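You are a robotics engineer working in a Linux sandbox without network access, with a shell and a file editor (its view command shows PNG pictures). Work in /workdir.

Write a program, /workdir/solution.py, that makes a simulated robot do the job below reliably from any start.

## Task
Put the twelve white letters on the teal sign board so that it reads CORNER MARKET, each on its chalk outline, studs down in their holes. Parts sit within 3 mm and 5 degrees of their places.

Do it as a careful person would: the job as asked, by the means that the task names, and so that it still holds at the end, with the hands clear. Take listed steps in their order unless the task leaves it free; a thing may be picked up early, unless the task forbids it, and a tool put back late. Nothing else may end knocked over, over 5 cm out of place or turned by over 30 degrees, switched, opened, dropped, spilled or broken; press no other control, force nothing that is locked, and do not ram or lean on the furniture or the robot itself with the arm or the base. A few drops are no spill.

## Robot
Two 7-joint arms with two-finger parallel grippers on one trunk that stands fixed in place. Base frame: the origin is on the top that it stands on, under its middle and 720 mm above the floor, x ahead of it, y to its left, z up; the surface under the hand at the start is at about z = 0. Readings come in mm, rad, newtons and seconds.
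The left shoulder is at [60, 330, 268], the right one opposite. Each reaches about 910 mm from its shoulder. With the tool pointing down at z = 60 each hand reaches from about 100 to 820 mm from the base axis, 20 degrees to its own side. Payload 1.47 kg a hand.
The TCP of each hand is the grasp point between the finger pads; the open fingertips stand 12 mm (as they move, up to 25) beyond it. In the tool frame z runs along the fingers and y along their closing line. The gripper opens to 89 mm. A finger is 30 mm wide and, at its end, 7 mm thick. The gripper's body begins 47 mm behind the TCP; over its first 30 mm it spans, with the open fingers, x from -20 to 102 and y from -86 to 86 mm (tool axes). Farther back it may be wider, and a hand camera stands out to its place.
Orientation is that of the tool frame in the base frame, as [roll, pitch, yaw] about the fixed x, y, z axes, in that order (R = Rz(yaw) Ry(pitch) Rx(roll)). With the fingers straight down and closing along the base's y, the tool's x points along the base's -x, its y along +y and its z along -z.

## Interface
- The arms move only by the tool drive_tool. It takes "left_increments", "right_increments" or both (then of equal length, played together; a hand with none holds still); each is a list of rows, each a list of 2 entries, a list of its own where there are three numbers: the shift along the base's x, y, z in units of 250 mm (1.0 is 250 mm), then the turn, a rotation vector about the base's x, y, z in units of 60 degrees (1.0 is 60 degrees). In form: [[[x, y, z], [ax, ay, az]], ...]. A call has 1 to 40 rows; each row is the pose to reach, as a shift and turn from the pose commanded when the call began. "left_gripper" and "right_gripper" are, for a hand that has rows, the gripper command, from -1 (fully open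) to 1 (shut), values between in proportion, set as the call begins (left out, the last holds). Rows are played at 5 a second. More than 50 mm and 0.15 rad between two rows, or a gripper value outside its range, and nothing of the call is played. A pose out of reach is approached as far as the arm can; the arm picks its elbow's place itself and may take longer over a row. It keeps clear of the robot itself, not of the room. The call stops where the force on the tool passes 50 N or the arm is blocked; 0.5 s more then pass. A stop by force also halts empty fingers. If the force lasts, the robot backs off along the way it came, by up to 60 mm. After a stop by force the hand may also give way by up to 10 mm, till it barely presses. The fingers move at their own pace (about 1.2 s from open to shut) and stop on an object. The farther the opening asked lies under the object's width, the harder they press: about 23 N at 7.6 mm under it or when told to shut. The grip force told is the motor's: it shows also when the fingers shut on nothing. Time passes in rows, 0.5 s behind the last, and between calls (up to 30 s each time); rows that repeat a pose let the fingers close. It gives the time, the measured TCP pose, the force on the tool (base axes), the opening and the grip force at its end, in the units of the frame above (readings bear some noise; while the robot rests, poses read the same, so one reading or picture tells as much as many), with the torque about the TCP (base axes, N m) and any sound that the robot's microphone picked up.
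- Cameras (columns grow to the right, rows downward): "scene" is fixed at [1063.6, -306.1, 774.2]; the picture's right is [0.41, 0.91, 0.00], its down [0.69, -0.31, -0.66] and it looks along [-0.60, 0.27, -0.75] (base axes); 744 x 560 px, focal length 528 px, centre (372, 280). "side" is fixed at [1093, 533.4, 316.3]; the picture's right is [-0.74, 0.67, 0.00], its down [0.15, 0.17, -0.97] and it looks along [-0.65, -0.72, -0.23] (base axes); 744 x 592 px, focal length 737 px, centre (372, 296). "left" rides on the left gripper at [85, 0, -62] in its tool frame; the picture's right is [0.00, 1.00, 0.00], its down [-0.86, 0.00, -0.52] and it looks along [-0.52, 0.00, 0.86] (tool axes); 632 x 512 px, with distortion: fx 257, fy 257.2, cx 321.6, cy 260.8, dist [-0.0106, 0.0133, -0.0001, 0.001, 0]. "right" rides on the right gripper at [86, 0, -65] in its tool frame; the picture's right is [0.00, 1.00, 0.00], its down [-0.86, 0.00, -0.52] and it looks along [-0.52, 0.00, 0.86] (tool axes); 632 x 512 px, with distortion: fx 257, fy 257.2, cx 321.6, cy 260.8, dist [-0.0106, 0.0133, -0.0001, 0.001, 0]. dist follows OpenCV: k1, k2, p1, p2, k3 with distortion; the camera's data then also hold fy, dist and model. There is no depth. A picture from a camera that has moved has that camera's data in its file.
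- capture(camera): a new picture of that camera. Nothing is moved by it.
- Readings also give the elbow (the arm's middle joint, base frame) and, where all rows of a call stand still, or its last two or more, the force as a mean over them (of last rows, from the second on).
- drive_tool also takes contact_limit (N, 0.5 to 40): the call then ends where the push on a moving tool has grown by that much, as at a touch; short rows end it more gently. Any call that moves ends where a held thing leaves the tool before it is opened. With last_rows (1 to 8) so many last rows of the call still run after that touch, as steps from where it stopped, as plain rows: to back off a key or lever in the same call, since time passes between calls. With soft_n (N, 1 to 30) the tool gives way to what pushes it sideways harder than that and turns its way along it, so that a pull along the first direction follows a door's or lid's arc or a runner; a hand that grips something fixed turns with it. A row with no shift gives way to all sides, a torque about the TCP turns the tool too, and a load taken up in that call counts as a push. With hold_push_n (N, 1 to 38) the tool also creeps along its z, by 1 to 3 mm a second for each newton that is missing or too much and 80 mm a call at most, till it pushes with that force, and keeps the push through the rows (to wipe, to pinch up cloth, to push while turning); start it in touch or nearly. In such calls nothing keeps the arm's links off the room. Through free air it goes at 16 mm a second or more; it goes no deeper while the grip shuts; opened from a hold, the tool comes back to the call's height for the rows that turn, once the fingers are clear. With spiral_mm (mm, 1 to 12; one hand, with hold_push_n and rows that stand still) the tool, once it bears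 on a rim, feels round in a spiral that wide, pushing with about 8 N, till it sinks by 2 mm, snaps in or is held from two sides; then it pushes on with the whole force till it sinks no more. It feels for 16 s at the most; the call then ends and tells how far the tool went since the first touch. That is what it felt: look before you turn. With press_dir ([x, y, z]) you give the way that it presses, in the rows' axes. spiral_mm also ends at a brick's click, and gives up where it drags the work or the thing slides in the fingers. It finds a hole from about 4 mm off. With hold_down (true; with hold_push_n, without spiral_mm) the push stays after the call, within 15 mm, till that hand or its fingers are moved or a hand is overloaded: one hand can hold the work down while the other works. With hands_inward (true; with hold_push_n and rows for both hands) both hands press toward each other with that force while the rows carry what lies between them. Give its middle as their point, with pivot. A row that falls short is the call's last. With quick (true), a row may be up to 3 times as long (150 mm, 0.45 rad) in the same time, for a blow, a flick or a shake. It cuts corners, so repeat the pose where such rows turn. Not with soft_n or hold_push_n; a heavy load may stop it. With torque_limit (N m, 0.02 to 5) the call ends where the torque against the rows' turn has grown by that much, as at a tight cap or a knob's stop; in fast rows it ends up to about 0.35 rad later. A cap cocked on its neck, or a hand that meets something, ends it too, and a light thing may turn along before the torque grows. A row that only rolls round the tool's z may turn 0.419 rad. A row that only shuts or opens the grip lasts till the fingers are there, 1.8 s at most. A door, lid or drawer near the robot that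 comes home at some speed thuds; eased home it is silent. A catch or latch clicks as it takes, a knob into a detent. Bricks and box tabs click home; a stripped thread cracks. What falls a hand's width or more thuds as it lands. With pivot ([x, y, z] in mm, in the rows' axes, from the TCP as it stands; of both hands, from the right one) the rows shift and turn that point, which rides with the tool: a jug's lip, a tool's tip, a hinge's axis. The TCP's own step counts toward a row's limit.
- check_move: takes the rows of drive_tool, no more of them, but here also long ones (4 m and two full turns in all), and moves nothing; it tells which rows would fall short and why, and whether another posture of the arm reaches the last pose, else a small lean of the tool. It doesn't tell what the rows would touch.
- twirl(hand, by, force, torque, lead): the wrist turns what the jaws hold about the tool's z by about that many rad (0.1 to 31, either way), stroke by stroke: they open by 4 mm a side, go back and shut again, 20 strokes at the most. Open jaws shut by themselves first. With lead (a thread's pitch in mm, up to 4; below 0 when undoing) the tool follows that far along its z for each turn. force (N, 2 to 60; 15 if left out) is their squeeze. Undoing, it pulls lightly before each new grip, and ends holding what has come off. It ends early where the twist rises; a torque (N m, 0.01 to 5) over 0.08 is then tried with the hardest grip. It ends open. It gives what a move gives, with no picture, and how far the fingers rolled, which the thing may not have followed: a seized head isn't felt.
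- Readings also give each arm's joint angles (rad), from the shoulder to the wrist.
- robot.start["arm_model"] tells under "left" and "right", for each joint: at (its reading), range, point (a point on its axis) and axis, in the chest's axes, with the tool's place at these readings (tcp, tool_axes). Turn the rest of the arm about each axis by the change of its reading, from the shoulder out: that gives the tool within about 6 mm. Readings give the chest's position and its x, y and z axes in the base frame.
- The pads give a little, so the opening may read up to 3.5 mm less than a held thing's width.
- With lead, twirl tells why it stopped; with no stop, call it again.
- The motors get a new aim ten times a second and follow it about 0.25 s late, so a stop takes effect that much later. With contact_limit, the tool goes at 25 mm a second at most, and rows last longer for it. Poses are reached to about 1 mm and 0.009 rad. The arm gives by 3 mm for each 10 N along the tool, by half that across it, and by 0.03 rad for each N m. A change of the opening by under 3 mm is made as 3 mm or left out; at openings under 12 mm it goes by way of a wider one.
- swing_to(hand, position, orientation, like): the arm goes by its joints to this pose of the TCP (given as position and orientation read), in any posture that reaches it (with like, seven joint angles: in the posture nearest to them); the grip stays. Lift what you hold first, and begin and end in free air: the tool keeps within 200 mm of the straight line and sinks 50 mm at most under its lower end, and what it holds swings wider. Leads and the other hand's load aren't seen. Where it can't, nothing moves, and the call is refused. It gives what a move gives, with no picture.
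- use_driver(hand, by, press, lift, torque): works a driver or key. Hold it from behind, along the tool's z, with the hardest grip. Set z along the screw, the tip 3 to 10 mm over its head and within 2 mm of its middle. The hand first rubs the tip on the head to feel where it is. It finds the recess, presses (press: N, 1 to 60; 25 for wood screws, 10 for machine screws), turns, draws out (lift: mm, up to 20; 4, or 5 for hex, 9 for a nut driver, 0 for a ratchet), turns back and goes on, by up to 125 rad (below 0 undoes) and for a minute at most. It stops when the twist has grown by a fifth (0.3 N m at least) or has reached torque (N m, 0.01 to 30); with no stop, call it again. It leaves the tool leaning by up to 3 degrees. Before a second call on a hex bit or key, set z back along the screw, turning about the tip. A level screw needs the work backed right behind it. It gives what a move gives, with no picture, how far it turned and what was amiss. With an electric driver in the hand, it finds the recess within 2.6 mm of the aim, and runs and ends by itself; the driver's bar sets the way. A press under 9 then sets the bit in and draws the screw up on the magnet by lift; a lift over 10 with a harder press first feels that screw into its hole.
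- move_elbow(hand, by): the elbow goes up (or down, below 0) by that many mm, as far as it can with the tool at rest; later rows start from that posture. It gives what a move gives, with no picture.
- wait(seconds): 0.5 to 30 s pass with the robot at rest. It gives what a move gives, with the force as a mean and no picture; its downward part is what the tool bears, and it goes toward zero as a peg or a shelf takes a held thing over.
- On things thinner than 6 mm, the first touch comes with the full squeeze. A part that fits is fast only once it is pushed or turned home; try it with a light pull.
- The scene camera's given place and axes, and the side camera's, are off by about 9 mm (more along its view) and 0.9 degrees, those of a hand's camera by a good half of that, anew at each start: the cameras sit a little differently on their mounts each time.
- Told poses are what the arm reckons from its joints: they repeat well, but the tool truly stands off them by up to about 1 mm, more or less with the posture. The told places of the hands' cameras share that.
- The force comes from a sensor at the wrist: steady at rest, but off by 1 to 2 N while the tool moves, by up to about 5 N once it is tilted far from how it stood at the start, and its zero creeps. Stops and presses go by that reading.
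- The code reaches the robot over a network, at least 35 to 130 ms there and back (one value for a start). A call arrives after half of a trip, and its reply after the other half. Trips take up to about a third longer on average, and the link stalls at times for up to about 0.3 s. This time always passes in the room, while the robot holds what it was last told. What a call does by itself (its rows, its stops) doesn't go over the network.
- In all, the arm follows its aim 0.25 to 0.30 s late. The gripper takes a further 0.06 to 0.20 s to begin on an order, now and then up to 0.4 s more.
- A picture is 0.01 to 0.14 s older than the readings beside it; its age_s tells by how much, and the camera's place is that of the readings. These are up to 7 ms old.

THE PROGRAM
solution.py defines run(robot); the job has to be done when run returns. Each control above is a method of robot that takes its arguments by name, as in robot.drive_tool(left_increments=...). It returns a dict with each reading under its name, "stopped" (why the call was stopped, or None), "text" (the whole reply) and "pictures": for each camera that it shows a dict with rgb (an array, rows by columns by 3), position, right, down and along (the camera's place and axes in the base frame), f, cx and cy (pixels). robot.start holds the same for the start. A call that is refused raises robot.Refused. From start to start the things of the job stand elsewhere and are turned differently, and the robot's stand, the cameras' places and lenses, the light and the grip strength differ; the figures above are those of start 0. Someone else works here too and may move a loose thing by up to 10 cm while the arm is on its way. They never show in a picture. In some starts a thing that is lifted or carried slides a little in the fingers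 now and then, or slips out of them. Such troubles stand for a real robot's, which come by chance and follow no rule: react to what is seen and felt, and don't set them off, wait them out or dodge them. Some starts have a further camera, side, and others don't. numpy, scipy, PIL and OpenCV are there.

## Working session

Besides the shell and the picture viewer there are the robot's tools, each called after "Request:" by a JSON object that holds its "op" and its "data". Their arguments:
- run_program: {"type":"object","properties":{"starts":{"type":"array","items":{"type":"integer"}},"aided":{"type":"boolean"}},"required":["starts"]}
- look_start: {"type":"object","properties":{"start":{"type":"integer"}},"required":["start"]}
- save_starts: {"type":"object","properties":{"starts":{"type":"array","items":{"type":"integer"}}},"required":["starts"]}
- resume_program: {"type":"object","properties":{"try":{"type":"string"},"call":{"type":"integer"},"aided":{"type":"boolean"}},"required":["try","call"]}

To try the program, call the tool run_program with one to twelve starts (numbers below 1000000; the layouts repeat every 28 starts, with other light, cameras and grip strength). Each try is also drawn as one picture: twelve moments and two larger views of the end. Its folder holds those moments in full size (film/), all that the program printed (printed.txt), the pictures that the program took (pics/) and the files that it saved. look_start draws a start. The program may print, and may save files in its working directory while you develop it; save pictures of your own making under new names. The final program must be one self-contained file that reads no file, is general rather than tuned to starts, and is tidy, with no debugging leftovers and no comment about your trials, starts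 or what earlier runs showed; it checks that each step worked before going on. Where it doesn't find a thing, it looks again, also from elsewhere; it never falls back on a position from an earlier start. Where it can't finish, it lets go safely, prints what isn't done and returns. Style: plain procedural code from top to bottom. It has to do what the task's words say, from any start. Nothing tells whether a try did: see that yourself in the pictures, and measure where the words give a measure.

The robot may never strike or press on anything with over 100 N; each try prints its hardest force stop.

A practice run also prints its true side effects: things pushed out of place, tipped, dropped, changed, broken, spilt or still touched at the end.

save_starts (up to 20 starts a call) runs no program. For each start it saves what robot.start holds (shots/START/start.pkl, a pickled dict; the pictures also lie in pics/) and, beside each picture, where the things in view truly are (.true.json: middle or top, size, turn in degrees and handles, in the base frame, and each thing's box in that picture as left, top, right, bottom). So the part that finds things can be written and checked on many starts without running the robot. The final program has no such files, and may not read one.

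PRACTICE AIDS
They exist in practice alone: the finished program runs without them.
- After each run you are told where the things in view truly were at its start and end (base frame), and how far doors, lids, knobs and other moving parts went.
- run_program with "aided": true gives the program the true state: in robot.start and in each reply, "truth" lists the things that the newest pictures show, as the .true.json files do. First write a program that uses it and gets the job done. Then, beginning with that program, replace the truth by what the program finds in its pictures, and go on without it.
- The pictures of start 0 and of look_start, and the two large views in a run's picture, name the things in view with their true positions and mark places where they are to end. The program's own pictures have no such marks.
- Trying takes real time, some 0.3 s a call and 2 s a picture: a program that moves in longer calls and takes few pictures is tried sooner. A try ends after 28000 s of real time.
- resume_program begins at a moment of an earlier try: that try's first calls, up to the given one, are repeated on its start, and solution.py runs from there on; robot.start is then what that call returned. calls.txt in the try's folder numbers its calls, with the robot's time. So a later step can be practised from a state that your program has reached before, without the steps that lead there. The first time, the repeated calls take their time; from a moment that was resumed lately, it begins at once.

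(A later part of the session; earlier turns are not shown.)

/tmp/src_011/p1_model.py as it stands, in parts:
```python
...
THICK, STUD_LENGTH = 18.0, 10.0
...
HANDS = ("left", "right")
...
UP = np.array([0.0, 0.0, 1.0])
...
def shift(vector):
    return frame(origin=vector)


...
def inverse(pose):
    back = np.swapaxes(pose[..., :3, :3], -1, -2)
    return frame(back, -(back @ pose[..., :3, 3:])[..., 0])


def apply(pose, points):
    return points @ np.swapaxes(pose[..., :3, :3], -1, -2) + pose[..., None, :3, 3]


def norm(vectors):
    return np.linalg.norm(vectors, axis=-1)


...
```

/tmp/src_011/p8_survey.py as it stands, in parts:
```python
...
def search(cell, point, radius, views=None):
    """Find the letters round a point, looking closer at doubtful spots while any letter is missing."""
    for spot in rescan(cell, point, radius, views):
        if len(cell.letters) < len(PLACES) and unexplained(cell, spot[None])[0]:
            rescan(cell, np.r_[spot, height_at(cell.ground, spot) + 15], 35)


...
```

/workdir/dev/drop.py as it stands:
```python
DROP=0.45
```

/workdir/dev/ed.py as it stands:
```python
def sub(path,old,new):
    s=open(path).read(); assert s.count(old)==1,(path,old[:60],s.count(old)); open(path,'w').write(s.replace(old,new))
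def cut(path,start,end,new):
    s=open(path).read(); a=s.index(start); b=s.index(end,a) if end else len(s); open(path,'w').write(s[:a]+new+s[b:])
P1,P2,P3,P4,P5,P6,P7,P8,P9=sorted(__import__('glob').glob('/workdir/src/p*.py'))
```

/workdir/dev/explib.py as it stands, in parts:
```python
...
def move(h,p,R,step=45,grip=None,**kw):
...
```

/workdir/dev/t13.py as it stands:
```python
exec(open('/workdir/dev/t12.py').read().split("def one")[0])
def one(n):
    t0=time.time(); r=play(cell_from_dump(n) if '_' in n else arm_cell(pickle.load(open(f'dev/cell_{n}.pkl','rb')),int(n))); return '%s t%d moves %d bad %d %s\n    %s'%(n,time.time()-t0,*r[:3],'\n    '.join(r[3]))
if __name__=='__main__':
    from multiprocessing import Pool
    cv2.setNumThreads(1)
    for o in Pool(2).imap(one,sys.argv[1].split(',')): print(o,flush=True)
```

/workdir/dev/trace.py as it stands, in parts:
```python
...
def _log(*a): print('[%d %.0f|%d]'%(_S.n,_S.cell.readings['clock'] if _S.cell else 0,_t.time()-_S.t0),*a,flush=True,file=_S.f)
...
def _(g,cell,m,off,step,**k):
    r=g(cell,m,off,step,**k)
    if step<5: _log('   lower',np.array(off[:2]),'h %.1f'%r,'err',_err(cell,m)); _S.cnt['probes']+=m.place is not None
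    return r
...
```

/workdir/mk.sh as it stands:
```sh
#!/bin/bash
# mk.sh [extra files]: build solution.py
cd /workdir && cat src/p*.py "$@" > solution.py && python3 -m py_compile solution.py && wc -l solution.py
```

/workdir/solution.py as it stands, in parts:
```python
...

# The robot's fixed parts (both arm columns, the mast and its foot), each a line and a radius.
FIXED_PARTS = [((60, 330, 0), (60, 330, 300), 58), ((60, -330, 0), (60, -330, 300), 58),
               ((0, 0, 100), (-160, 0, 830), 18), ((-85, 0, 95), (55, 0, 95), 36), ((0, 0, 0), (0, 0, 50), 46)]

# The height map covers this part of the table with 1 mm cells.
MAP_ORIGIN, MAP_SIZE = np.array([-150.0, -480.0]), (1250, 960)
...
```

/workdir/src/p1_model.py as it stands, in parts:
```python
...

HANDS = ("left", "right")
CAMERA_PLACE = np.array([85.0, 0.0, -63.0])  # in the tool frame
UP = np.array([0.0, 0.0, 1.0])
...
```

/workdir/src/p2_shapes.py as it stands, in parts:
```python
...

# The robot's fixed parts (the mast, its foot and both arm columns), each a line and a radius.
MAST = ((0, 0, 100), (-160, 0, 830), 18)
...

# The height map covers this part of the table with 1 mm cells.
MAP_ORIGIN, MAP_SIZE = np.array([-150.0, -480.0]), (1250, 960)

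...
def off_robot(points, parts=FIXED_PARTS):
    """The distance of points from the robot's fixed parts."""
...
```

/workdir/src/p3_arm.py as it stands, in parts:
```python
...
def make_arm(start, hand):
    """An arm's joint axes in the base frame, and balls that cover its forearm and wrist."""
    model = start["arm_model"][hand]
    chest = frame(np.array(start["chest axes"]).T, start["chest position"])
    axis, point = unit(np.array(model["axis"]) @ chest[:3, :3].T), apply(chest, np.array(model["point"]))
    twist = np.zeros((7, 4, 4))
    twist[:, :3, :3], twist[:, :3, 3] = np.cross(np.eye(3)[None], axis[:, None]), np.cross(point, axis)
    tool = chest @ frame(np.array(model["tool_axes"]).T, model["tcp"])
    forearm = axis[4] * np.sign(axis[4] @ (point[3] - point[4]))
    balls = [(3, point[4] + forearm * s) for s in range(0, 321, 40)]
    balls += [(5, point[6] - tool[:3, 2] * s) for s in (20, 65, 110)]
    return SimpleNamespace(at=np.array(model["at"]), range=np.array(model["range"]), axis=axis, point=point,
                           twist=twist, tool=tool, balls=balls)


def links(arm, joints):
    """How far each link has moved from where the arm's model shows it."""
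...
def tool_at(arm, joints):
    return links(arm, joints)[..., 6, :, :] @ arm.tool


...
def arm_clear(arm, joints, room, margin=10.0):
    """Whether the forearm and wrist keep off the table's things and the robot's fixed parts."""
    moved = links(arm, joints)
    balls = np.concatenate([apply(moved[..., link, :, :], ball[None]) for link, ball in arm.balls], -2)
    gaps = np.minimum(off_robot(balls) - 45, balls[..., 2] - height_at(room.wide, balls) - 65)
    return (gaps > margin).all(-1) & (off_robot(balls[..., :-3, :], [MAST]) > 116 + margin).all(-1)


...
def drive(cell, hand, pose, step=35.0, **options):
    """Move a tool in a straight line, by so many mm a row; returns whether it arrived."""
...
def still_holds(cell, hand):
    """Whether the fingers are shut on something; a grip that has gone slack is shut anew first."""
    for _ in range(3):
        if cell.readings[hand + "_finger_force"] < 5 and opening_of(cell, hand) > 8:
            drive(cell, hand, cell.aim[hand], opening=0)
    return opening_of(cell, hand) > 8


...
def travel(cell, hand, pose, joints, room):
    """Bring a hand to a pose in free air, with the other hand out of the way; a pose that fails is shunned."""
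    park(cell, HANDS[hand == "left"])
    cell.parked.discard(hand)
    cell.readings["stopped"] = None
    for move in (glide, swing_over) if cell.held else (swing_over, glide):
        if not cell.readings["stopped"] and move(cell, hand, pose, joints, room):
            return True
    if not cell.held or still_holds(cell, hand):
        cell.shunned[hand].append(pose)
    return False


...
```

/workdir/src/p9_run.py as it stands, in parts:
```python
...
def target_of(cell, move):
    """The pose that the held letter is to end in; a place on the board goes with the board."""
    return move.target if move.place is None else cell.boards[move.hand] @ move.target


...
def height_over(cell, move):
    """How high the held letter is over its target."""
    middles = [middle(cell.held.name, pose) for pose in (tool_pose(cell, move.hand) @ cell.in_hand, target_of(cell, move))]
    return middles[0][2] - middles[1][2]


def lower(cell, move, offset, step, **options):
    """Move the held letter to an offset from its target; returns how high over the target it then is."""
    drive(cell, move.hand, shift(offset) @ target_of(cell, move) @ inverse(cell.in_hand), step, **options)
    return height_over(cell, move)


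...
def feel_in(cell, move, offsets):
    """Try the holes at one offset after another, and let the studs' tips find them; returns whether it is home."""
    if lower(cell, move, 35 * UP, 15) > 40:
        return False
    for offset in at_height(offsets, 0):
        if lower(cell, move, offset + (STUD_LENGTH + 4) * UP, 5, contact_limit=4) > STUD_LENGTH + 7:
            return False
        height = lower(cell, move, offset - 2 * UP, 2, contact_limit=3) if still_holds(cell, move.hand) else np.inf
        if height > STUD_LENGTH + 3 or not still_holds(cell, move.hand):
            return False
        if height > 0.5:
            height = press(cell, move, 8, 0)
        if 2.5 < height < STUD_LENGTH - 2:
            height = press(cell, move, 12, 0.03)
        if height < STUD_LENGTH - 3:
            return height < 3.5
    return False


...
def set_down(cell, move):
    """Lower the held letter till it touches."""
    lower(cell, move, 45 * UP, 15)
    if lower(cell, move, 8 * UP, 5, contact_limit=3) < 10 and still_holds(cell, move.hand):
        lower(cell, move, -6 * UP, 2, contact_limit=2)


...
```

```bash
cd /workdir && export OPENBLAS_NUM_THREADS=1 && cat > /tmp/e2.py <<'E'
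exec(open('/workdir/dev/ed.py').read())
sub(P9,'''returns how high over the target it then is."""
    drive(cell, move.hand, shift(offset) @ target_of(cell, move) @ inverse(cell.in_hand), step, **options)
    return height_over(cell, move)''','''returns how high over the target it then is (inf if lost)."""
    drive(cell, move.hand, shift(offset) @ target_of(cell, move) @ inverse(cell.in_hand), step, **options)
    return height_over(cell, move) if still_holds(cell, move.hand) else np.inf''')
sub(P9,'''        height = lower(cell, move, offset - 2 * UP, 2, contact_limit=3) if still_holds(cell, move.hand) else np.inf
        if height > STUD_LENGTH + 3 or not still_holds(cell, move.hand):''','''        height = lower(cell, move, offset - 2 * UP, 2, contact_limit=3)
        if height > STUD_LENGTH + 3:''')
sub(P9,'''    lower(cell, move, 45 * UP, 15)
    if lower(cell, move, 8 * UP, 5, contact_limit=3) < 10 and still_holds(cell, move.hand):''','''    if np.isfinite(lower(cell, move, 45 * UP, 15)) and lower(cell, move, 8 * UP, 5, contact_limit=3) < 10:''')
sub('/workdir/dev/trace.py',"    if step<5: _log(","    if step<5 and cell.held: _log(")
E
python3 /tmp/e2.py && ./mk.sh dev/trace.py dev/drop.py
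```

```text
1901 solution.py
```

Request:
{"op": "run_program", "data": {"starts": [6,8,13,10,15,16,17,18], "aided": true}}

```text
start 6: the program ran to its end; ended at 682 s after 412 calls; force stops 0; side effects: none; picture: runs/014_start6/film.png
truly, at the start (base frame, mm): cut c letter middle [401.0, -113.0, 30.0], turned -180.0 degrees; cut o letter middle [176.0, -163.0, 14.0], turned -139.0 degrees; cut r letter middle [501.0, -287.0, 14.0], turned 160.0 degrees; cut n letter middle [418.0, -292.0, 14.0], turned 165.0 degrees; cut e letter middle [729.0, -146.0, 13.0], turned -5.0 degrees; cut r letter middle [803.0, 95.0, 14.0], turned 0.0 degrees; cut m letter middle [573.0, -113.0, 30.0], turned -180.0 degrees; cut a letter middle [306.0, -136.0, 12.0], turned 47.0 degrees; cut r letter middle [133.0, -12.0, 30.0], turned -180.0 degrees; cut k letter middle [329.0, -254.0, 13.0], turned 133.0 degrees; cut e letter middle [672.0, 171.0, 13.0], turned 63.0 degrees; cut t letter middle [707.0, -263.0, 14.0], turned -64.0 degrees; sign board middle [405.0, 36.0, 20.0], turned -180.0 degrees; sign jig board middle [405.0, -54.0, 13.0], turned -180.0 degrees
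truly, at the end (base frame, mm): cut c letter middle [526.0, -5.0, 30.0], turned 179.0 degrees; cut o letter middle [472.0, -4.0, 30.0], turned 179.0 degrees; cut r letter middle [416.0, 77.0, 30.0], turned -180.0 degrees; cut n letter middle [371.0, -4.0, 30.0], turned 180.0 degrees; cut e letter middle [324.0, -4.0, 30.0], turned -180.0 degrees; cut r letter middle [280.0, -4.0, 30.0], turned -179.0 degrees; cut m letter middle [530.0, 77.0, 30.0], turned 180.0 degrees; cut a letter middle [470.0, 77.0, 30.0], turned 180.0 degrees; cut r letter middle [422.0, -4.0, 30.0], turned 180.0 degrees; cut k letter middle [365.0, 77.0, 30.0], turned 180.0 degrees; cut e letter middle [318.0, 77.0, 30.0], turned 180.0 degrees; cut t letter middle [274.0, 78.0, 30.0], turned 180.0 degrees
All letters are set.
{'survey': 1, 'moves': 19, 'probes': 14, 'forced': 2, 'recover': 2} wall 1192

start 8: the program ran to its end; ended at 839 s after 510 calls; force stops 0; side effects: none; picture: runs/014_start8/film.png
truly, at the start (base frame, mm): cut c letter middle [401.0, -113.0, 30.0], turned 180.0 degrees; cut o letter middle [126.0, -91.0, 13.0], turned 71.0 degrees; cut r letter middle [294.0, -152.0, 14.0], turned 104.0 degrees; cut n letter middle [744.0, -147.0, 14.0], turned 55.0 degrees; cut e letter middle [573.0, -201.0, 30.0], turned 90.0 degrees; cut r letter middle [675.0, 37.0, 30.0], turned 124.0 degrees; cut m letter middle [646.0, -286.0, 14.0], turned 2.0 degrees; cut a letter middle [444.0, -318.0, 12.0], turned -90.0 degrees; cut r letter middle [218.0, -107.0, 14.0], turned 27.0 degrees; cut k letter middle [724.0, -234.0, 20.0], turned -179.0 degrees; cut e letter middle [746.0, 161.0, 13.0], turned 71.0 degrees; cut t letter middle [487.0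, -113.0, 30.0], turned 90.0 degrees; sign board middle [405.0, 36.0, 20.0], turned 180.0 degrees; sign jig board middle [405.0, -54.0, 13.0], turned 180.0 degrees
truly, at the end (base frame, mm): cut c letter middle [526.0, -4.0, 30.0], turned -180.0 degrees; cut o letter middle [472.0, -4.0, 30.0], turned -1.0 degrees; cut r letter middle [423.0, -4.0, 30.0], turned 180.0 degrees; cut n letter middle [371.0, -4.0, 30.0], turned 0.0 degrees; cut e letter middle [319.0, 77.0, 30.0], turned -180.0 degrees; cut r letter middle [281.0, -4.0, 30.0], turned 179.0 degrees; cut m letter middle [530.0, 77.0, 30.0], turned 180.0 degrees; cut a letter middle [470.0, 78.0, 30.0], turned -180.0 degrees; cut r letter middle [416.0, 78.0, 30.0], turned 180.0 degrees; cut k letter middle [366.0, 78.0, 30.0], turned -180.0 degrees; cut e letter middle [325.0, -4.0, 30.0], turned 180.0 degrees; cut t letter middle [274.0, 77.0, 30.0], turned -180.0 degrees
All letters are set.
{'survey': 1, 'moves': 24, 'probes': 12, 'forced': 7, 'recover': 8, 'take failed': 1} wall 1354

start 13: the program ran to its end; ended at 703 s after 435 calls; force stops 0; side effects: none; picture: runs/014_start13/film.png
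truly, at the start (base frame, mm): cut c letter middle [401.0, -113.0, 30.0], turned 180.0 degrees; cut o letter middle [133.0, -99.0, 14.0], turned 120.0 degrees; cut r letter middle [719.0, -275.0, 14.0], turned 43.0 degrees; cut n letter middle [659.0, -113.0, 30.0], turned -180.0 degrees; cut e letter middle [573.0, -201.0, 30.0], turned 90.0 degrees; cut r letter middle [760.0, 55.0, 23.0], turned -144.0 degrees; cut m letter middle [516.0, -281.0, 14.0], turned 73.0 degrees; cut a letter middle [327.0, -225.0, 12.0], turned -7.0 degrees; cut r letter middle [272.0, -116.0, 14.0], turned -40.0 degrees; cut k letter middle [659.0, -201.0, 30.0], turned -180.0 degrees; cut e letter middle [696.0, 182.0, 13.0], turned -126.0 degrees; cut t letter middle [487.0, -113.0, 30.0], turned 90.0 degrees; sign board middle [405.0, 36.0, 20.0], turned -180.0 degrees; sign jig board middle [405.0, -54.0, 13.0], turned -180.0 degrees
truly, at the end (base frame, mm): cut c letter middle [526.0, -5.0, 30.0], turned 180.0 degrees; cut o letter middle [473.0, -4.0, 30.0], turned 180.0 degrees; cut r letter middle [280.0, -5.0, 30.0], turned 180.0 degrees; cut n letter middle [372.0, -5.0, 30.0], turned 180.0 degrees; cut e letter middle [318.0, 77.0, 30.0], turned 180.0 degrees; cut r letter middle [416.0, 77.0, 30.0], turned -179.0 degrees; cut m letter middle [531.0, 77.0, 30.0], turned 180.0 degrees; cut a letter middle [471.0, 77.0, 30.0], turned 180.0 degrees; cut r letter middle [422.0, -5.0, 30.0], turned -179.0 degrees; cut k letter middle [366.0, 77.0, 30.0], turned 180.0 degrees; cut e letter middle [325.0, -5.0, 30.0], turned 180.0 degrees; cut t letter middle [274.0, 77.0, 30.0], turned 180.0 degrees
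All letters are set.
{'survey': 1, 'moves': 20, 'probes': 12, 'slip': 3, 'recover': 6, 'forced': 4, 'refused': 1} wall 1211

start 10: the program ran to its end; ended at 957 s after 565 calls; force stops 0; side effects: none; picture: runs/014_start10/film.png
truly, at the start (base frame, mm): cut c letter middle [401.0, -113.0, 30.0], turned 180.0 degrees; cut o letter middle [210.0, -130.0, 14.0], turned 101.0 degrees; cut r letter middle [377.0, -278.0, 16.0], turned 137.0 degrees; cut n letter middle [714.0, -91.0, 22.0], turned -103.0 degrees; cut e letter middle [302.0, -195.0, 13.0], turned 36.0 degrees; cut r letter middle [772.0, 22.0, 13.0], turned -80.0 degrees; cut m letter middle [736.0, -179.0, 14.0], turned -81.0 degrees; cut a letter middle [749.0, -272.0, 12.0], turned -13.0 degrees; cut r letter middle [131.0, 174.0, 14.0], turned 28.0 degrees; cut k letter middle [480.0, -284.0, 14.0], turned -110.0 degrees; cut e letter middle [655.0, 171.0, 13.0], turned 86.0 degrees; cut t letter middle [487.0, -113.0, 30.0], turned 90.0 degrees; sign board middle [405.0, 36.0, 20.0], turned 180.0 degrees; sign jig board middle [405.0, -54.0, 13.0], turned 180.0 degrees
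truly, at the end (base frame, mm): cut c letter middle [526.0, -4.0, 30.0], turned -180.0 degrees; cut o letter middle [472.0, -5.0, 30.0], turned -180.0 degrees; cut r letter middle [422.0, -5.0, 30.0], turned -180.0 degrees; cut n letter middle [371.0, -5.0, 30.0], turned -180.0 degrees; cut e letter middle [324.0, -5.0, 30.0], turned -180.0 degrees; cut r letter middle [416.0, 77.0, 30.0], turned 180.0 degrees; cut m letter middle [529.0, 77.0, 30.0], turned -180.0 degrees; cut a letter middle [470.0, 77.0, 30.0], turned -180.0 degrees; cut r letter middle [280.0, -5.0, 30.0], turned -180.0 degrees; cut k letter middle [364.0, 77.0, 30.0], turned -180.0 degrees; cut e letter middle [317.0, 77.0, 30.0], turned -180.0 degrees; cut t letter middle [273.0, 77.0, 30.0], turned 180.0 degrees
All letters are set.
{'survey': 1, 'moves': 31, 'probes': 13, 'forced': 7, 'recover': 9, 'swing_over none': 6, 'take failed': 2, 'refused': 9, 'swing_over short': 5, 'glide short': 8, 'approach failed': 6} wall 1499

start 15: the program ran to its end; ended at 1020 s after 615 calls; force stops 0; side effects: none; picture: runs/014_start15/film.png
truly, at the start (base frame, mm): cut c letter middle [401.0, -113.0, 30.0], turned 180.0 degrees; cut o letter middle [160.0, 168.0, 13.0], turned 151.0 degrees; cut r letter middle [473.0, -313.0, 14.0], turned -101.0 degrees; cut n letter middle [734.0, -104.0, 21.0], turned 124.0 degrees; cut e letter middle [330.0, -103.0, 13.0], turned 142.0 degrees; cut r letter middle [691.0, 185.0, 14.0], turned 95.0 degrees; cut m letter middle [642.0, -305.0, 14.0], turned -46.0 degrees; cut a letter middle [401.0, -201.0, 30.0], turned -90.0 degrees; cut r letter middle [128.0, -72.0, 22.0], turned 40.0 degrees; cut k letter middle [389.0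, -292.0, 14.0], turned -172.0 degrees; cut e letter middle [762.0, 40.0, 20.0], turned 27.0 degrees; cut t letter middle [283.0, -252.0, 12.0], turned -68.0 degrees; sign board middle [405.0, 36.0, 20.0], turned 180.0 degrees; sign jig board middle [405.0, -54.0, 13.0], turned 180.0 degrees
truly, at the end (base frame, mm): cut c letter middle [526.0, -5.0, 30.0], turned 179.0 degrees; cut o letter middle [472.0, -5.0, 30.0], turned 0.0 degrees; cut r letter middle [280.0, -4.0, 30.0], turned -180.0 degrees; cut n letter middle [371.0, -5.0, 30.0], turned 180.0 degrees; cut e letter middle [318.0, 77.0, 30.0], turned 180.0 degrees; cut r letter middle [422.0, -5.0, 30.0], turned 180.0 degrees; cut m letter middle [530.0, 77.0, 30.0], turned 180.0 degrees; cut a letter middle [470.0, 77.0, 30.0], turned 180.0 degrees; cut r letter middle [416.0, 77.0, 30.0], turned -180.0 degrees; cut k letter middle [365.0, 77.0, 30.0], turned 180.0 degrees; cut e letter middle [324.0, -5.0, 30.0], turned -180.0 degrees; cut t letter middle [274.0, 77.0, 30.0], turned -180.0 degrees
All letters are set.
{'survey': 1, 'moves': 31, 'probes': 12, 'forced': 7, 'recover': 10, 'slip': 2, 'refused': 3, 'swing_over short': 2, 'glide short': 2, 'approach failed': 2, 'swing_over none': 1, 'take failed': 1} wall 1639

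start 16: the program ran to its end; ended at 906 s after 550 calls; force stops 0; side effects: none; picture: runs/014_start16/film.png
truly, at the start (base frame, mm): cut c letter middle [401.0, -113.0, 30.0], turned 180.0 degrees; cut o letter middle [134.0, -90.0, 14.0], turned -91.0 degrees; cut r letter middle [422.0, -286.0, 14.0], turned -66.0 degrees; cut n letter middle [659.0, -113.0, 30.0], turned 180.0 degrees; cut e letter middle [740.0, -121.0, 13.0], turned -75.0 degrees; cut r letter middle [677.0, -12.0, 30.0], turned -180.0 degrees; cut m letter middle [614.0, -290.0, 14.0], turned -80.0 degrees; cut a letter middle [240.0, -137.0, 12.0], turned -88.0 degrees; cut r letter middle [145.0, 172.0, 14.0], turned -11.0 degrees; cut k letter middle [729.0, -226.0, 13.0], turned -14.0 degrees; cut e letter middle [580.0, 175.0, 13.0], turned 13.0 degrees; cut t letter middle [520.0, -296.0, 12.0], turned 45.0 degrees; sign board middle [405.0, 36.0, 20.0], turned 180.0 degrees; sign jig board middle [405.0, -54.0, 13.0], turned 180.0 degrees
truly, at the end (base frame, mm): cut c letter middle [527.0, -4.0, 30.0], turned -180.0 degrees; cut o letter middle [473.0, -4.0, 30.0], turned 180.0 degrees; cut r letter middle [280.0, -6.0, 30.0], turned 180.0 degrees; cut n letter middle [372.0, -5.0, 30.0], turned 180.0 degrees; cut e letter middle [325.0, -5.0, 30.0], turned -180.0 degrees; cut r letter middle [416.0, 77.0, 30.0], turned -180.0 degrees; cut m letter middle [530.0, 77.0, 30.0], turned -180.0 degrees; cut a letter middle [470.0, 77.0, 30.0], turned -179.0 degrees; cut r letter middle [423.0, -5.0, 30.0], turned -180.0 degrees; cut k letter middle [365.0, 77.0, 30.0], turned -180.0 degrees; cut e letter middle [318.0, 77.0, 30.0], turned -179.0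 degrees; cut t letter middle [274.0, 76.0, 30.0], turned -179.0 degrees
All letters are set.
{'survey': 1, 'moves': 30, 'probes': 12, 'forced': 7, 'recover': 7, 'refused': 4, 'swing_over short': 2, 'glide short': 5, 'approach failed': 5, 'swing_over none': 3} wall 1438

start 17: the program ran to its end; ended at 986 s after 611 calls; force stops 0; side effects: none; picture: runs/014_start17/film.png
truly, at the start (base frame, mm): cut c letter middle [401.0, -113.0, 30.0], turned 180.0 degrees; cut o letter middle [68.0, 157.0, 13.0], turned 113.0 degrees; cut r letter middle [487.0, -201.0, 30.0], turned -180.0 degrees; cut n letter middle [726.0, -247.0, 15.0], turned 151.0 degrees; cut e letter middle [312.0, -236.0, 13.0], turned -39.0 degrees; cut r letter middle [645.0, 166.0, 17.0], turned 149.0 degrees; cut m letter middle [573.0, -113.0, 30.0], turned 180.0 degrees; cut a letter middle [226.0, -186.0, 12.0], turned 27.0 degrees; cut r letter middle [325.0, -148.0, 14.0], turned 160.0 degrees; cut k letter middle [659.0, -201.0, 30.0], turned 180.0 degrees; cut e letter middle [783.0, 25.0, 14.0], turned -162.0 degrees; cut t letter middle [445.0, -294.0, 12.0], turned -38.0 degrees; sign board middle [405.0, 36.0, 20.0], turned 180.0 degrees; sign jig board middle [405.0, -54.0, 13.0], turned 180.0 degrees
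truly, at the end (base frame, mm): cut c letter middle [526.0, -6.0, 30.0], turned -180.0 degrees; cut o letter middle [472.0, -5.0, 30.0], turned 0.0 degrees; cut r letter middle [422.0, -5.0, 30.0], turned 180.0 degrees; cut n letter middle [371.0, -5.0, 30.0], turned 180.0 degrees; cut e letter middle [318.0, 78.0, 30.0], turned 180.0 degrees; cut r letter middle [280.0, -4.0, 30.0], turned -180.0 degrees; cut m letter middle [530.0, 76.0, 30.0], turned 180.0 degrees; cut a letter middle [470.0, 76.0, 30.0], turned 180.0 degrees; cut r letter middle [416.0, 77.0, 30.0], turned 179.0 degrees; cut k letter middle [365.0, 77.0, 30.0], turned 180.0 degrees; cut e letter middle [324.0, -4.0, 30.0], turned 180.0 degrees; cut t letter middle [274.0, 78.0, 30.0], turned 180.0 degrees
All letters are set.
{'survey': 1, 'moves': 31, 'probes': 12, 'forced': 6, 'recover': 8, 'swing_over none': 3, 'take failed': 2, 'refused': 1, 'glide short': 1} wall 1605

start 18: the program ran to its end; ended at 595 s after 348 calls; force stops 0; side effects: none; picture: runs/014_start18/film.png
truly, at the start (base frame, mm): cut c letter middle [401.0, -113.0, 30.0], turned -180.0 degrees; cut o letter middle [199.0, -126.0, 14.0], turned -66.0 degrees; cut r letter middle [487.0, -201.0, 30.0], turned -180.0 degrees; cut n letter middle [735.0, -128.0, 14.0], turned -91.0 degrees; cut e letter middle [315.0, -117.0, 13.0], turned 142.0 degrees; cut r letter middle [586.0, 178.0, 14.0], turned -166.0 degrees; cut m letter middle [573.0, -113.0, 30.0], turned 180.0 degrees; cut a letter middle [407.0, -281.0, 12.0], turned 98.0 degrees; cut r letter middle [133.0, -12.0, 30.0], turned -180.0 degrees; cut k letter middle [680.0, -283.0, 23.0], turned -11.0 degrees; cut e letter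 middle [772.0, 81.0, 16.0], turned 112.0 degrees; cut t letter middle [487.0, -113.0, 30.0], turned 90.0 degrees; sign board middle [405.0, 36.0, 20.0], turned -180.0 degrees; sign jig board middle [405.0, -54.0, 13.0], turned -180.0 degrees
truly, at the end (base frame, mm): cut c letter middle [526.0, -5.0, 30.0], turned 180.0 degrees; cut o letter middle [473.0, -5.0, 30.0], turned 1.0 degrees; cut r letter middle [423.0, -5.0, 30.0], turned -180.0 degrees; cut n letter middle [372.0, -5.0, 30.0], turned 180.0 degrees; cut e letter middle [319.0, 77.0, 30.0], turned 180.0 degrees; cut r letter middle [417.0, 78.0, 30.0], turned 180.0 degrees; cut m letter middle [531.0, 78.0, 30.0], turned 180.0 degrees; cut a letter middle [471.0, 78.0, 30.0], turned 180.0 degrees; cut r letter middle [281.0, -4.0, 30.0], turned 180.0 degrees; cut k letter middle [366.0, 77.0, 30.0], turned 180.0 degrees; cut e letter middle [325.0, -4.0, 30.0], turned 180.0 degrees; cut t letter middle [275.0, 78.0, 30.0], turned 180.0 degrees
All letters are set.
{'survey': 1, 'moves': 16, 'probes': 13} wall 1080
```

```bash
cd /workdir && for s in 10 16; do echo == $s; grep -v "lower \|drift\|held True\|press 8\|track \|FORCED\|PUT BACK holds False\|recovered n 12\|joints differ\|swing_over NONE\|swing_over SHORT" runs/014_start$s/log.txt | cut -c1-230 | grep -B2 -A1 "REFUSED\|SHORT\|FAILED" | head -48; done
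```

```text
== 10
[56 309|532] rescan [323.   -4.2] 110 n 12 gone [] new ['A(433,63,65 y-63 t138)47/0.68'] doubts [[308, 24], [290, 9]]
[56 309|533] TAKE A(433,63,65 y-63 t138) lean 63 left w18 c15.1 -> [550.1 228.9] lean 48
[57 318|541]   take FAILED
[57 318|541] RECOVER A(433,63,65 y-63 t138)
--
[61 332|556] TAKE E(307,22,42 y-48 t179) lean 30 left w56 c12.1 -> [376.8 241.4] lean 60
[65 359|597] TAKE R(129,174,17 y28 t3) lean 3 right w40 c1.4 -> 5 lean 0
[65 372|606]   REFUSED swing_to it found no way there; nothing moved [129. 175.  92.] now [0.39, -0.16, 0.02, 2.15, 0.02, 0.98, 1.55] to [1.43, 0.29, -0.0, 2.1, 0.05, 0.71, 2.48]
[66 381|613]   take FAILED
[66 381|613] RECOVER R(130,174,14 y28 t0)
--
[84 500|793] TAKE R(770,23,14 y-80 t21) lean 26 right w40 c3.4 -> 5 lean 30
[86 522|820] RECOVER R(299,21,89 y-174 t7)
[86 525|822]   REFUSED swing_to it found no way there; nothing moved [219. 113. 118.] now [1.25, 0.18, -0.12, 1.84, -0.2, 1.37, 2.47] to [1.44, 0.46, -0.0, 1.78, -0.46, 1.38, 2.42]
[86 527|824]   glide SHORT right [219.5 112.7 117.5] lean 37 from [1.25, 0.18, -0.12, 1.84, -0.2, 1.37, 2.47] to [1.44, 0.46, -0.0, 1.78, -0.46, 1.38, 2.42] off [ 19.  -10.7  25.2] [ 4.2  1.3 -7.2] [1.39, 0.38, -0.02, 1.81, -0.4, 
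[86 527|824]   REFUSED swing_to it found no way there; nothing moved [197.  64. 129.] now [1.39, 0.38, -0.02, 1.81, -0.4, 1.38, 2.45] to [1.48, 0.19, -0.0, 2.14, -0.53, 1.2, 1.74]
[86 528|825]   glide SHORT right [196.9  64.3 129.5] lean 34 from [1.39, 0.38, -0.02, 1.81, -0.4, 1.38, 2.45] to [1.48, 0.19, -0.0, 2.14, -0.53, 1.2, 1.74] off [41.9 37.5 13.4] [ 14.6 -13.6 -48.5] [1.39, 0.38, -0.02, 1.81, -0.4, 1
[90 537|837] rescan [301.9  20.4] 110 n 12 gone [] new ['R(301,39,49 y137 t90)163/0.65'] doubts []
[90 537|838] TAKE R(301,39,49 y137 t90) lean 63 left w56 c4.1 -> 5 lean 30
[90 542|842]   REFUSED swing_to it found no way there; nothing moved [266. -25.  88.] now [-0.62, -0.6, 0.01, 2.2, 0.01, 1.25, 2.79] to [1.39, 0.68, 0.02, 1.73, -0.61, 1.71, 2.21]
[90 550|848]   glide SHORT left [265.9 -25.3  88.3] lean 63 from [-0.62, -0.6, 0.01, 2.2, 0.01, 1.25, 2.79] to [1.39, 0.68, 0.02, 1.73, -0.61, 1.71, 2.21] off [7.2 3.9 3.9] [-1.1  0.   1.7] [0.8, 0.83, 0.74, 1.69, -0.91, 1.97, 2.4
[90 550|848]   approach FAILED
[90 550|849] TAKE R(301,39,49 y137 t90) lean 50 left w56 c5.0 -> 2 lean 45
--
[102 610|939] rescan [296.7  -6.4] 110 n 12 gone [] new ['R(296,-19,41 y44 t180)151/0.60'] doubts []
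[102 610|940] TAKE R(296,-19,41 y44 t180) lean 45 left w56 c12.3 -> [482. 246.] lean 45
[102 614|943]   REFUSED swing_to it found no way there; nothing moved [257. -58.  92.] now [0.72, 0.41, 0.04, 1.69, 0.09, 1.48, -1.58] to [1.38, 0.42, 0.03, 1.98, -0.65, 1.32, -0.6]
[102 617|945]   glide SHORT left [257.  -58.2  91.9] lean 45 from [0.72, 0.41, 0.04, 1.69, 0.09, 1.48, -1.58] to [1.38, 0.42, 0.03, 1.98, -0.65, 1.32, -0.6] off [13.1  4.6  6.4] [1.  5.1 3.2] [1.26, 0.43, 0.09, 1.93, -0.58, 1.36, 
[102 617|945]   approach FAILED
[102 617|946] TAKE R(296,-19,41 y44 t180) lean 30 left w40 c14.1 -> [489.5 243.7] lean 60
--
[126 771|1173] TAKE E(364,235,16 y-33 t90) lean 60 left w56 c4.3 -> 10 lean 30
[130 797|1236] TAKE R(130,174,13 y28 t1) lean 1 right w56 c2.2 -> 2 lean 0
[130 806|1243]   REFUSED swing_to it found no way there; nothing moved [134. 175.  89.] now [0.37, -0.14, 0.04, 2.13, 0.01, 1.0, -1.87] to [1.42, 0.32, -0.0, 2.07, 0.01, 0.75, -2.21]
[130 812|1249]   glide SHORT right [134.3 175.5  89.4] lean 1 from [0.37, -0.14, 0.04, 2.13, 0.01, 1.0, -1.87] to [1.42, 0.32, -0.0, 2.07, 0.01, 0.75, -2.21] off [ 5.8 -4.5  2.3] [-0.1  0.3 -1.3] [0.93, 0.34, 0.5, 2.07, -0.22, 0.7
[130 812|1249]   approach FAILED
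[130 812|1250] TAKE R(130,174,13 y28 t1) lean 1 right w56 c2.6 -> 2 lean 0
[130 816|1252]   REFUSED swing_to it found no way there; nothing moved [134. 175.  89.] now [1.0, 0.14, 0.21, 2.02, -0.08, 0.93, -0.55] to [1.42, 0.32, -0.0, 2.07, 0.01, 0.75, 0.93]
[130 818|1254]   glide SHORT right [134.3 175.5  89.4] lean 1 from [1.0, 0.14, 0.21, 2.02, -0.08, 0.93, -0.55] to [1.42, 0.32, -0.0, 2.07, 0.01, 0.75, 0.93] off [27.4 -7.9 23. ] [ 0.5 -0.4 18.9] [1.18, 0.26, 0.2, 2.07, -0.07, 0.8,
[130 818|1254]   approach FAILED
[130 818|1255] TAKE R(130,174,13 y28 t1) lean 1 right w46 c3.2 -> 5 lean 0
[130 820|1256]   REFUSED swing_to it found no way there; nothing moved [125. 194.  88.] now [1.18, 0.26, 0.2, 2.07, -0.07, 0.8, 0.6] to [1.45, 0.37, -0.0, 2.0, 0.01, 0.77, 0.17]
[130 821|1257]   glide SHORT right [125.3 193.7  87.6] lean 1 from [1.18, 0.26, 0.2, 2.07, -0.07, 0.8, 0.6] to [1.45, 0.37, -0.0, 2.0, 0.01, 0.77, 0.17] off [ 36.7 -26.1  26. ] [  0.5   0.1 -26. ] [1.18, 0.26, 0.2, 2.07, -0.07, 0.
[130 821|1257]   approach FAILED
[130 821|1257] TAKE R(130,174,13 y28 t1) lean 1 right w46 c3.2 -> 5 lean 0
[130 824|1260]   REFUSED swing_to it found no way there; nothing moved [125. 194.  88.] now [1.06, 0.13, 0.16, 1.99, -0.04, 0.94, -1.18] to [1.45, 0.37, -0.0, 2.0, 0.01, 0.77, -2.98]
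[130 826|1261]   glide SHORT right [125.3 193.7  87.6] lean 1 from [1.06, 0.13, 0.16, 1.99, -0.04, 0.94, -1.18] to [1.45, 0.37, -0.0, 2.0, 0.01, 0.77, -2.98] off [106.4 -35.2 102.8] [   3.8    2.5 -106.6] [1.06, 0.15, 0.18, 2.0, -
[130 826|1261]   approach FAILED
== 16
[47 233|432] rescan [464.  127.7] 110 n 12 gone [] new ['E(458,287,13 y48 t21)99/0.61'] doubts []
[47 233|432] TAKE R(145,172,14 y-11 t0) lean 0 right w40 c1.4 -> 5 lean 0
[47 243|440]   REFUSED swing_to it found no way there; nothing moved [145. 176.  90.] now [0.38, -0.13, 0.02, 2.12, -0.0, 1.02, 0.49] to [1.4, 0.33, 0.0, 2.04, -0.01, 0.78, 0.03]
[47 248|444]   glide SHORT right [145.4 176.5  89.8] lean 0 from [0.38, -0.13, 0.02, 2.12, -0.0, 1.02, 0.49] to [1.4, 0.33, 0.0, 2.04, -0.01, 0.78, 0.03] off [ 3.3 -3.2  2.1] [-0.  -0.1 -0.8] [0.93, 0.36, 0.49, 2.05, -0.24, 0.8, 0
[47 248|444]   approach FAILED
[47 248|451] TAKE O(133,-90,14 y89 t0) lean 0 right w56 c0.9 -> 1 lean 0
[47 256|457]   glide SHORT right [133.7 -90.1  87. ] lean 0 from [0.93, 0.36, 0.49, 2.05, -0.24, 0.8, 0.21] to [1.27, -0.53, 0.0, 2.98, 0.01, 0.7, -0.29] off [ 17.1 241.7  55.9] [-0.9 -1.9 -9.6] [0.89, 0.2, 0.53, 2.08, -0.16, 0.91
[47 256|457]   approach FAILED
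[47 256|462] TAKE A(239,-137,12 y-88 t14) lean 14 left w56 c1.0 -> 7 lean 0
--
[57 326|548] rescan [273.2  69.2] 110 n 12 gone [] new ['T(235,81,39 y29 t179)157/0.76'] doubts []
[57 326|548] TAKE T(235,81,39 y29 t179) lean 29 right w14 c14.2 -> [ 255. -174.] lean 60
[57 330|551]   REFUSED swing_to it found no way there; nothing moved [214. 118. 100.] now [0.86, 0.51, 0.04, 1.54, 0.09, 1.52, -1.44] to [1.37, 0.47, 0.01, 1.79, -0.33, 1.31, -0.54]
[57 332|552]   glide SHORT right [214.4 117.9  99.8] lean 29 from [0.86, 0.51, 0.04, 1.54, 0.09, 1.52, -1.44] to [1.37, 0.47, 0.01, 1.79, -0.33, 1.31, -0.54] off [ 9.9 -3.   4. ] [-0.4  2.3 -0.3] [1.32, 0.47, 0.04, 1.77, -0.32, 1.
[57 332|552]   approach FAILED
[57 332|553] TAKE T(235,81,39 y29 t179) lean 46 right w40 c15.1 -> [ 280.5 -229.8] lean 45
--
[69 430|722] TAKE E(458,287,13 y48 t21) lean 21 right w56 c0.9 -> 10 lean 0
[73 453|758] TAKE R(145,172,14 y-11 t0) lean 0 right w46 c2.2 -> 5 lean 0
[73 455|759]   REFUSED swing_to it found no way there; nothing moved [147. 188.  89.] now [0.63, 0.22, 0.39, 2.18, -0.13, 0.75, -2.04] to [1.4, 0.36, 0.0, 1.99, -0.01, 0.79, -2.59]
[73 457|761]   glide SHORT right [147.4 187.6  89. ] lean 0 from [0.63, 0.22, 0.39, 2.18, -0.13, 0.75, -2.04] to [1.4, 0.36, 0.0, 1.99, -0.01, 0.79, -2.59] off [11.  -7.2  1.4] [-0.4  0.3 -3.2] [0.83, 0.42, 0.59, 2.0, -0.3, 0.83, 
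[73 457|761]   approach FAILED
[73 457|762] TAKE O(133,-90,14 y89 t0) lean 0 left w56 c1.0 -> 1 lean 0
--
[109 654|1037] TAKE E(337,18,44 y96 t27) lean 27 left w56 c2.0 -> 4 lean 0
[113 686|1106] TAKE R(145,172,14 y-11 t0) lean 0 right w46 c3.3 -> 5 lean 0
[113 691|1111]   REFUSED swing_to it found no way there; nothing moved [154. 191.  89.] now [0.39, -0.11, 0.01, 2.09, -0.01, 1.02, -0.77] to [1.39, 0.38, 0.0, 1.97, -0.01, 0.8, 0.81]
[113 697|1116]   glide SHORT right [153.7 190.9  89. ] lean 0 from [0.39, -0.11, 0.01, 2.09, -0.01, 1.02, -0.77] to [1.39, 0.38, 0.0, 1.97, -0.01, 0.8, 0.81] off [ 16.9 -16.4   8.8] [ 0.5 -0.2  1.4] [0.91, 0.35, 0.47, 2.03, -0.23,
[113 697|1116]   approach FAILED
[113 697|1117] TAKE T(278,-226,27 y-149 t89) lean 59 right w14 c4.2 -> 11 lean 30
```

```bash
cd /workdir && export OPENBLAS_NUM_THREADS=1 && cat > /tmp/q2.py <<'E'
exec(open('/workdir/dev/plib.py').read())
import re
st=pickle.load(open('/workdir/shots/4/start.pkl','rb')); A={h:make_arm(st,h) for h in HANDS}
B=[];R=[]
for f in sorted(glob.glob('runs/01[1-9]*/log.txt')):
    for line in open(f):
        if 'glide SHORT' in line:
            h='left' if ' left ' in line else 'right'; L=[json.loads(x) for x in re.findall(r'\[[-\d., ]*,[-\d., ]*\]',line)]
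            if len(L)==3: B.append((h,np.array(L[2]))); R.append((h,np.array(L[1])))
def pts(h,j):
    a=A[h]; m=links(a,j); P=np.array([apply(m[max(i-1,0)],a.point[i][None])[0] for i in range(7)])
    balls=np.concatenate([apply(m[l],b[None]) for l,b in a.balls]); s=(1,1 if h=='right' else -1,1); return P*s,balls*s,tool_at(a,j)[:3,3]*s
for h,j in B:
    P,b,T=pts(h,j); d=norm(b[:9,:2])
    print(h[0],'J1 %.2f'%j[0],'el',P[3].round().astype(int),'w5',P[4].round().astype(int),'w7',P[6].round().astype(int),'tcp',T.round().astype(int),'mast %d'%off_robot(b[:9],[MAST]).min(),'axis %d'%d.min(),'z %d'%b[d.argmin(),2],'wrist off %d'%off_robot(b[9:]).min())
pickle.dump((B,R),open('/tmp/BR.pkl','wb'))
E
python3 /tmp/q2.py
```

```text
r J1 0.66 el [ 140 -219  533] w5 [127  81 351] w7 [117 157 254] tcp [115 156 104] mast 176 axis 136 z 406 wrist off 124
l J1 1.20 el [  98 -205  536] w5 [145  93 355] w7 [179 119 239] tcp [232  55 115] mast 184 axis 131 z 465 wrist off 127
l J1 1.20 el [  98 -205  536] w5 [141  92 352] w7 [174 117 236] tcp [227  53 112] mast 181 axis 128 z 463 wrist off 125
r J1 0.95 el [ 118 -207  533] w5 [134  87 342] w7 [134 164 245] tcp [133 165  96] mast 179 axis 134 z 427 wrist off 124
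r J1 1.39 el [  89 -175  521] w5 [155 142 385] w7 [193 167 271] tcp [239 101 144] mast 187 axis 122 z 501 wrist off 105
r J1 1.39 el [  89 -175  521] w5 [155 142 385] w7 [193 167 271] tcp [239 101 144] mast 187 axis 122 z 501 wrist off 105
l J1 0.80 el [ 204 -131  437] w5 [175 177 271] w7 [212 138 160] tcp [273  21  91] mast 242 axis 213 z 370 wrist off 91
l J1 1.26 el [ 108 -167  513] w5 [168 124 325] w7 [210 134 210] tcp [270  54  98] mast 197 axis 141 z 466 wrist off 115
r J1 0.93 el [ 124 -202  529] w5 [143  93 340] w7 [143 170 243] tcp [142 170  93] mast 187 axis 142 z 424 wrist off 122
r J1 1.18 el [  98 -211  538] w5 [149  88 360] w7 [160 165 265] tcp [160 168 115] mast 187 axis 134 z 469 wrist off 135
r J1 1.18 el [  98 -211  538] w5 [149  88 360] w7 [160 165 265] tcp [160 168 115] mast 187 axis 134 z 469 wrist off 135
r J1 1.06 el [  98 -243  550] w5 [203  70 428] w7 [229 147 336] tcp [232 156 187] mast 235 axis 171 z 515 wrist off 197
l J1 0.94 el [ 150 -170  503] w5 [187 136 333] w7 [205 207 234] tcp [258 203  94] mast 231 axis 179 z 464 wrist off 106
l J1 0.66 el [ 184 -189  500] w5 [192 113 321] w7 [200 183 220] tcp [254 182  80] mast 238 axis 201 z 401 wrist off 120
r J1 0.93 el [ 128 -198  526] w5 [149  97 337] w7 [149 172 239] tcp [150 170  89] mast 193 axis 148 z 421 wrist off 122
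r J1 0.89 el [ 104 -234  546] w5 [139  79 391] w7 [145 153 293] tcp [149 151 143] mast 186 axis 132 z 466 wrist off 137
r J1 1.32 el [ 103 -156  506] w5 [168 154 354] w7 [196 180 237] tcp [226 115 106] mast 196 axis 133 z 502 wrist off 97
r J1 0.83 el [ 146 -193  518] w5 [161 107 336] w7 [159 181 237] tcp [157 178  88] mast 208 axis 164 z 445 wrist off 120
r J1 0.91 el [ 130 -202  527] w5 [166  97 346] w7 [171 173 249] tcp [173 175  99] mast 208 axis 159 z 456 wrist off 134
l J1 1.31 el [  81 -217  543] w5 [ 98  79 355] w7 [131 117 242] tcp [198  69 117] mast 144 axis 94 z 440 wrist off 124
```

```bash
cd /workdir && export OPENBLAS_NUM_THREADS=1 && cat > /tmp/e3.py <<'E'
exec(open('/workdir/dev/ed.py').read())
cut(P2,"# The robot's fixed parts","\n# The height map covers",'''# The robot's fixed parts (both arm columns, the mast and its foot), each a line and a radius.
COLUMNS = {"left": ((60, 330, 0), (60, 330, 300), 58), "right": ((60, -330, 0), (60, -330, 300), 58)}
FIXED_PARTS = (*COLUMNS.values(), ((0, 0, 100), (-160, 0, 830), 18), ((-85, 0, 95), (55, 0, 95), 36),
               ((0, 0, 0), (0, 0, 50), 46))
''')
sub(P3,'''    return (gaps > margin).all(-1) & (off_robot(balls[..., :-3, :], [MAST]) > 116 + margin).all(-1)
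''','''    return (np.minimum(gaps, off_robot(balls, [arm.other_column]) - 118) > margin).all(-1)
''')
sub(P3,'twist=twist, tool=tool, balls=balls)','twist=twist, tool=tool, balls=balls, other_column=COLUMNS[OTHER_HAND[hand]])')
sub(P3,'''keep off the table's things and the robot's fixed parts."""''','''keep off the table's things, the robot's fixed parts and the other shoulder."""''')
sub(P1,'''HANDS = ("left", "right")
''','''HANDS, OTHER_HAND = ("left", "right"), {"left": "right", "right": "left"}
''')
sub(P3,'HANDS[hand == "left"]','OTHER_HAND[hand]')
sub(P7,'HANDS[hand == "left"]','OTHER_HAND[hand]')
E
python3 /tmp/e3.py && cat > /tmp/q3.py <<'E'
exec(open('/workdir/dev/plib.py').read())
import re
st=pickle.load(open('/workdir/shots/4/start.pkl','rb')); A={h:make_arm(st,h) for h in HANDS}
o=[]
for f in sorted(glob.glob('runs/01[1-9]*/log.txt')):
    for line in open(f):
        if 'REFUSED' in line:
            L=[json.loads(x) for x in re.findall(r'\[[-\d., ]*,[-\d., ]*\]',line)]; p=np.array(re.search(r'moved \[(.*?)\]',line).group(1).split(),float); j=np.array(L[-1])
            h=min(HANDS,key=lambda h:norm(tool_at(A[h],j)[:3,3]-p)); a=A[h]; m=links(a,j); b=np.concatenate([apply(m[l],q[None]) for l,q in a.balls]); o.append((int(off_robot(b,[a.other_column]).min()),int(off_robot(b,[FIXED_PARTS[2]]).min())))
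print(sorted(o))
E
python3 /tmp/q3.py; timeout 560 python3 dev/t13.py 013_start4,013_start1,014_start10,014_start15,014_start16,014_start17
```

```text
013_start4 t14 moves 17 bad 0 []
    R(98,155,t28)l L61 w56 c5.5>P L45 SS
    T(496,-261,t128)l L27 w12 c13.6>(607,233) L22 D13D12
    T(617,245,t89)l L22 w12 c7.5>(613,251) L59 D16
    E(795,18,t89)l L30 w56 c10.6>(637,241) L30 D15
    E(564,237,t89)l L29 w56 c5.7>(556,235) L41 D13
    E(670,-297,t90)r L30 w56 c6.5>(254,-163) L41 D19
013_start1 t15 moves 17 bad 0 []
    R(698,169,t18)l L16 w39 c5.5>(634,237) L17 D5
    O(38,178,t179)r L15 w44 c18.0>(347,236) L15 D17
    O(288,236,t179)r L60 w55 c13.3>(400,241) L30 D17
    O(403,239,t89)r L30 w55 c6.3>(404,238) L34 D12
    E(790,-13,t179)r L29 w29 c15.3>(261,-171) L60 D20D20
014_start10 t8 moves 13 bad 0 []
    R(770,22,t21)r L25 w39 c7.2>(408,239) L26 D20
014_start15 t10 moves 14 bad 0 []
    R(472,-312,t179)r L29 w56 c13.5>(258,-173) L60 D19D19
    R(256,-169,t89)l L44 w56 c6.3>(368,241) L29 D15D14
014_start16 t10 moves 14 bad 0 []
    R(144,171,t0)r L14 w39 c6.3>(251,-167) L29 D15
    E(739,-121,t21)r L21 w31 c6.0>(251,-168) L21 D23
014_start17 t11 moves 15 bad 0 []
    R(645,166,t42)l L13 w56 c6.1>(630,234) L15 D5
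    E(782,25,t179)l L29 w29 c14.4>(631,245) L60 D18D17
    E(631,241,t89)l L29 w31 c6.4>(637,247) L52 D16Traceback (most recent call last):
  File "/tmp/q3.py", line 8, in <module>
    L=[json.loads(x) for x in re.findall(r'\[[-\d., ]*,[-\d., ]*\]',line)]; p=np.array(re.search(r'moved \[(.*?)\]',line).group(1).split(),float); j=np.array(L[-1])
                                                                                       ^^^^^^^^^^^^^^^^^^^^^^^^^^^^^^^^^^^^^^^^
AttributeError: 'NoneType' object has no attribute 'group'
```

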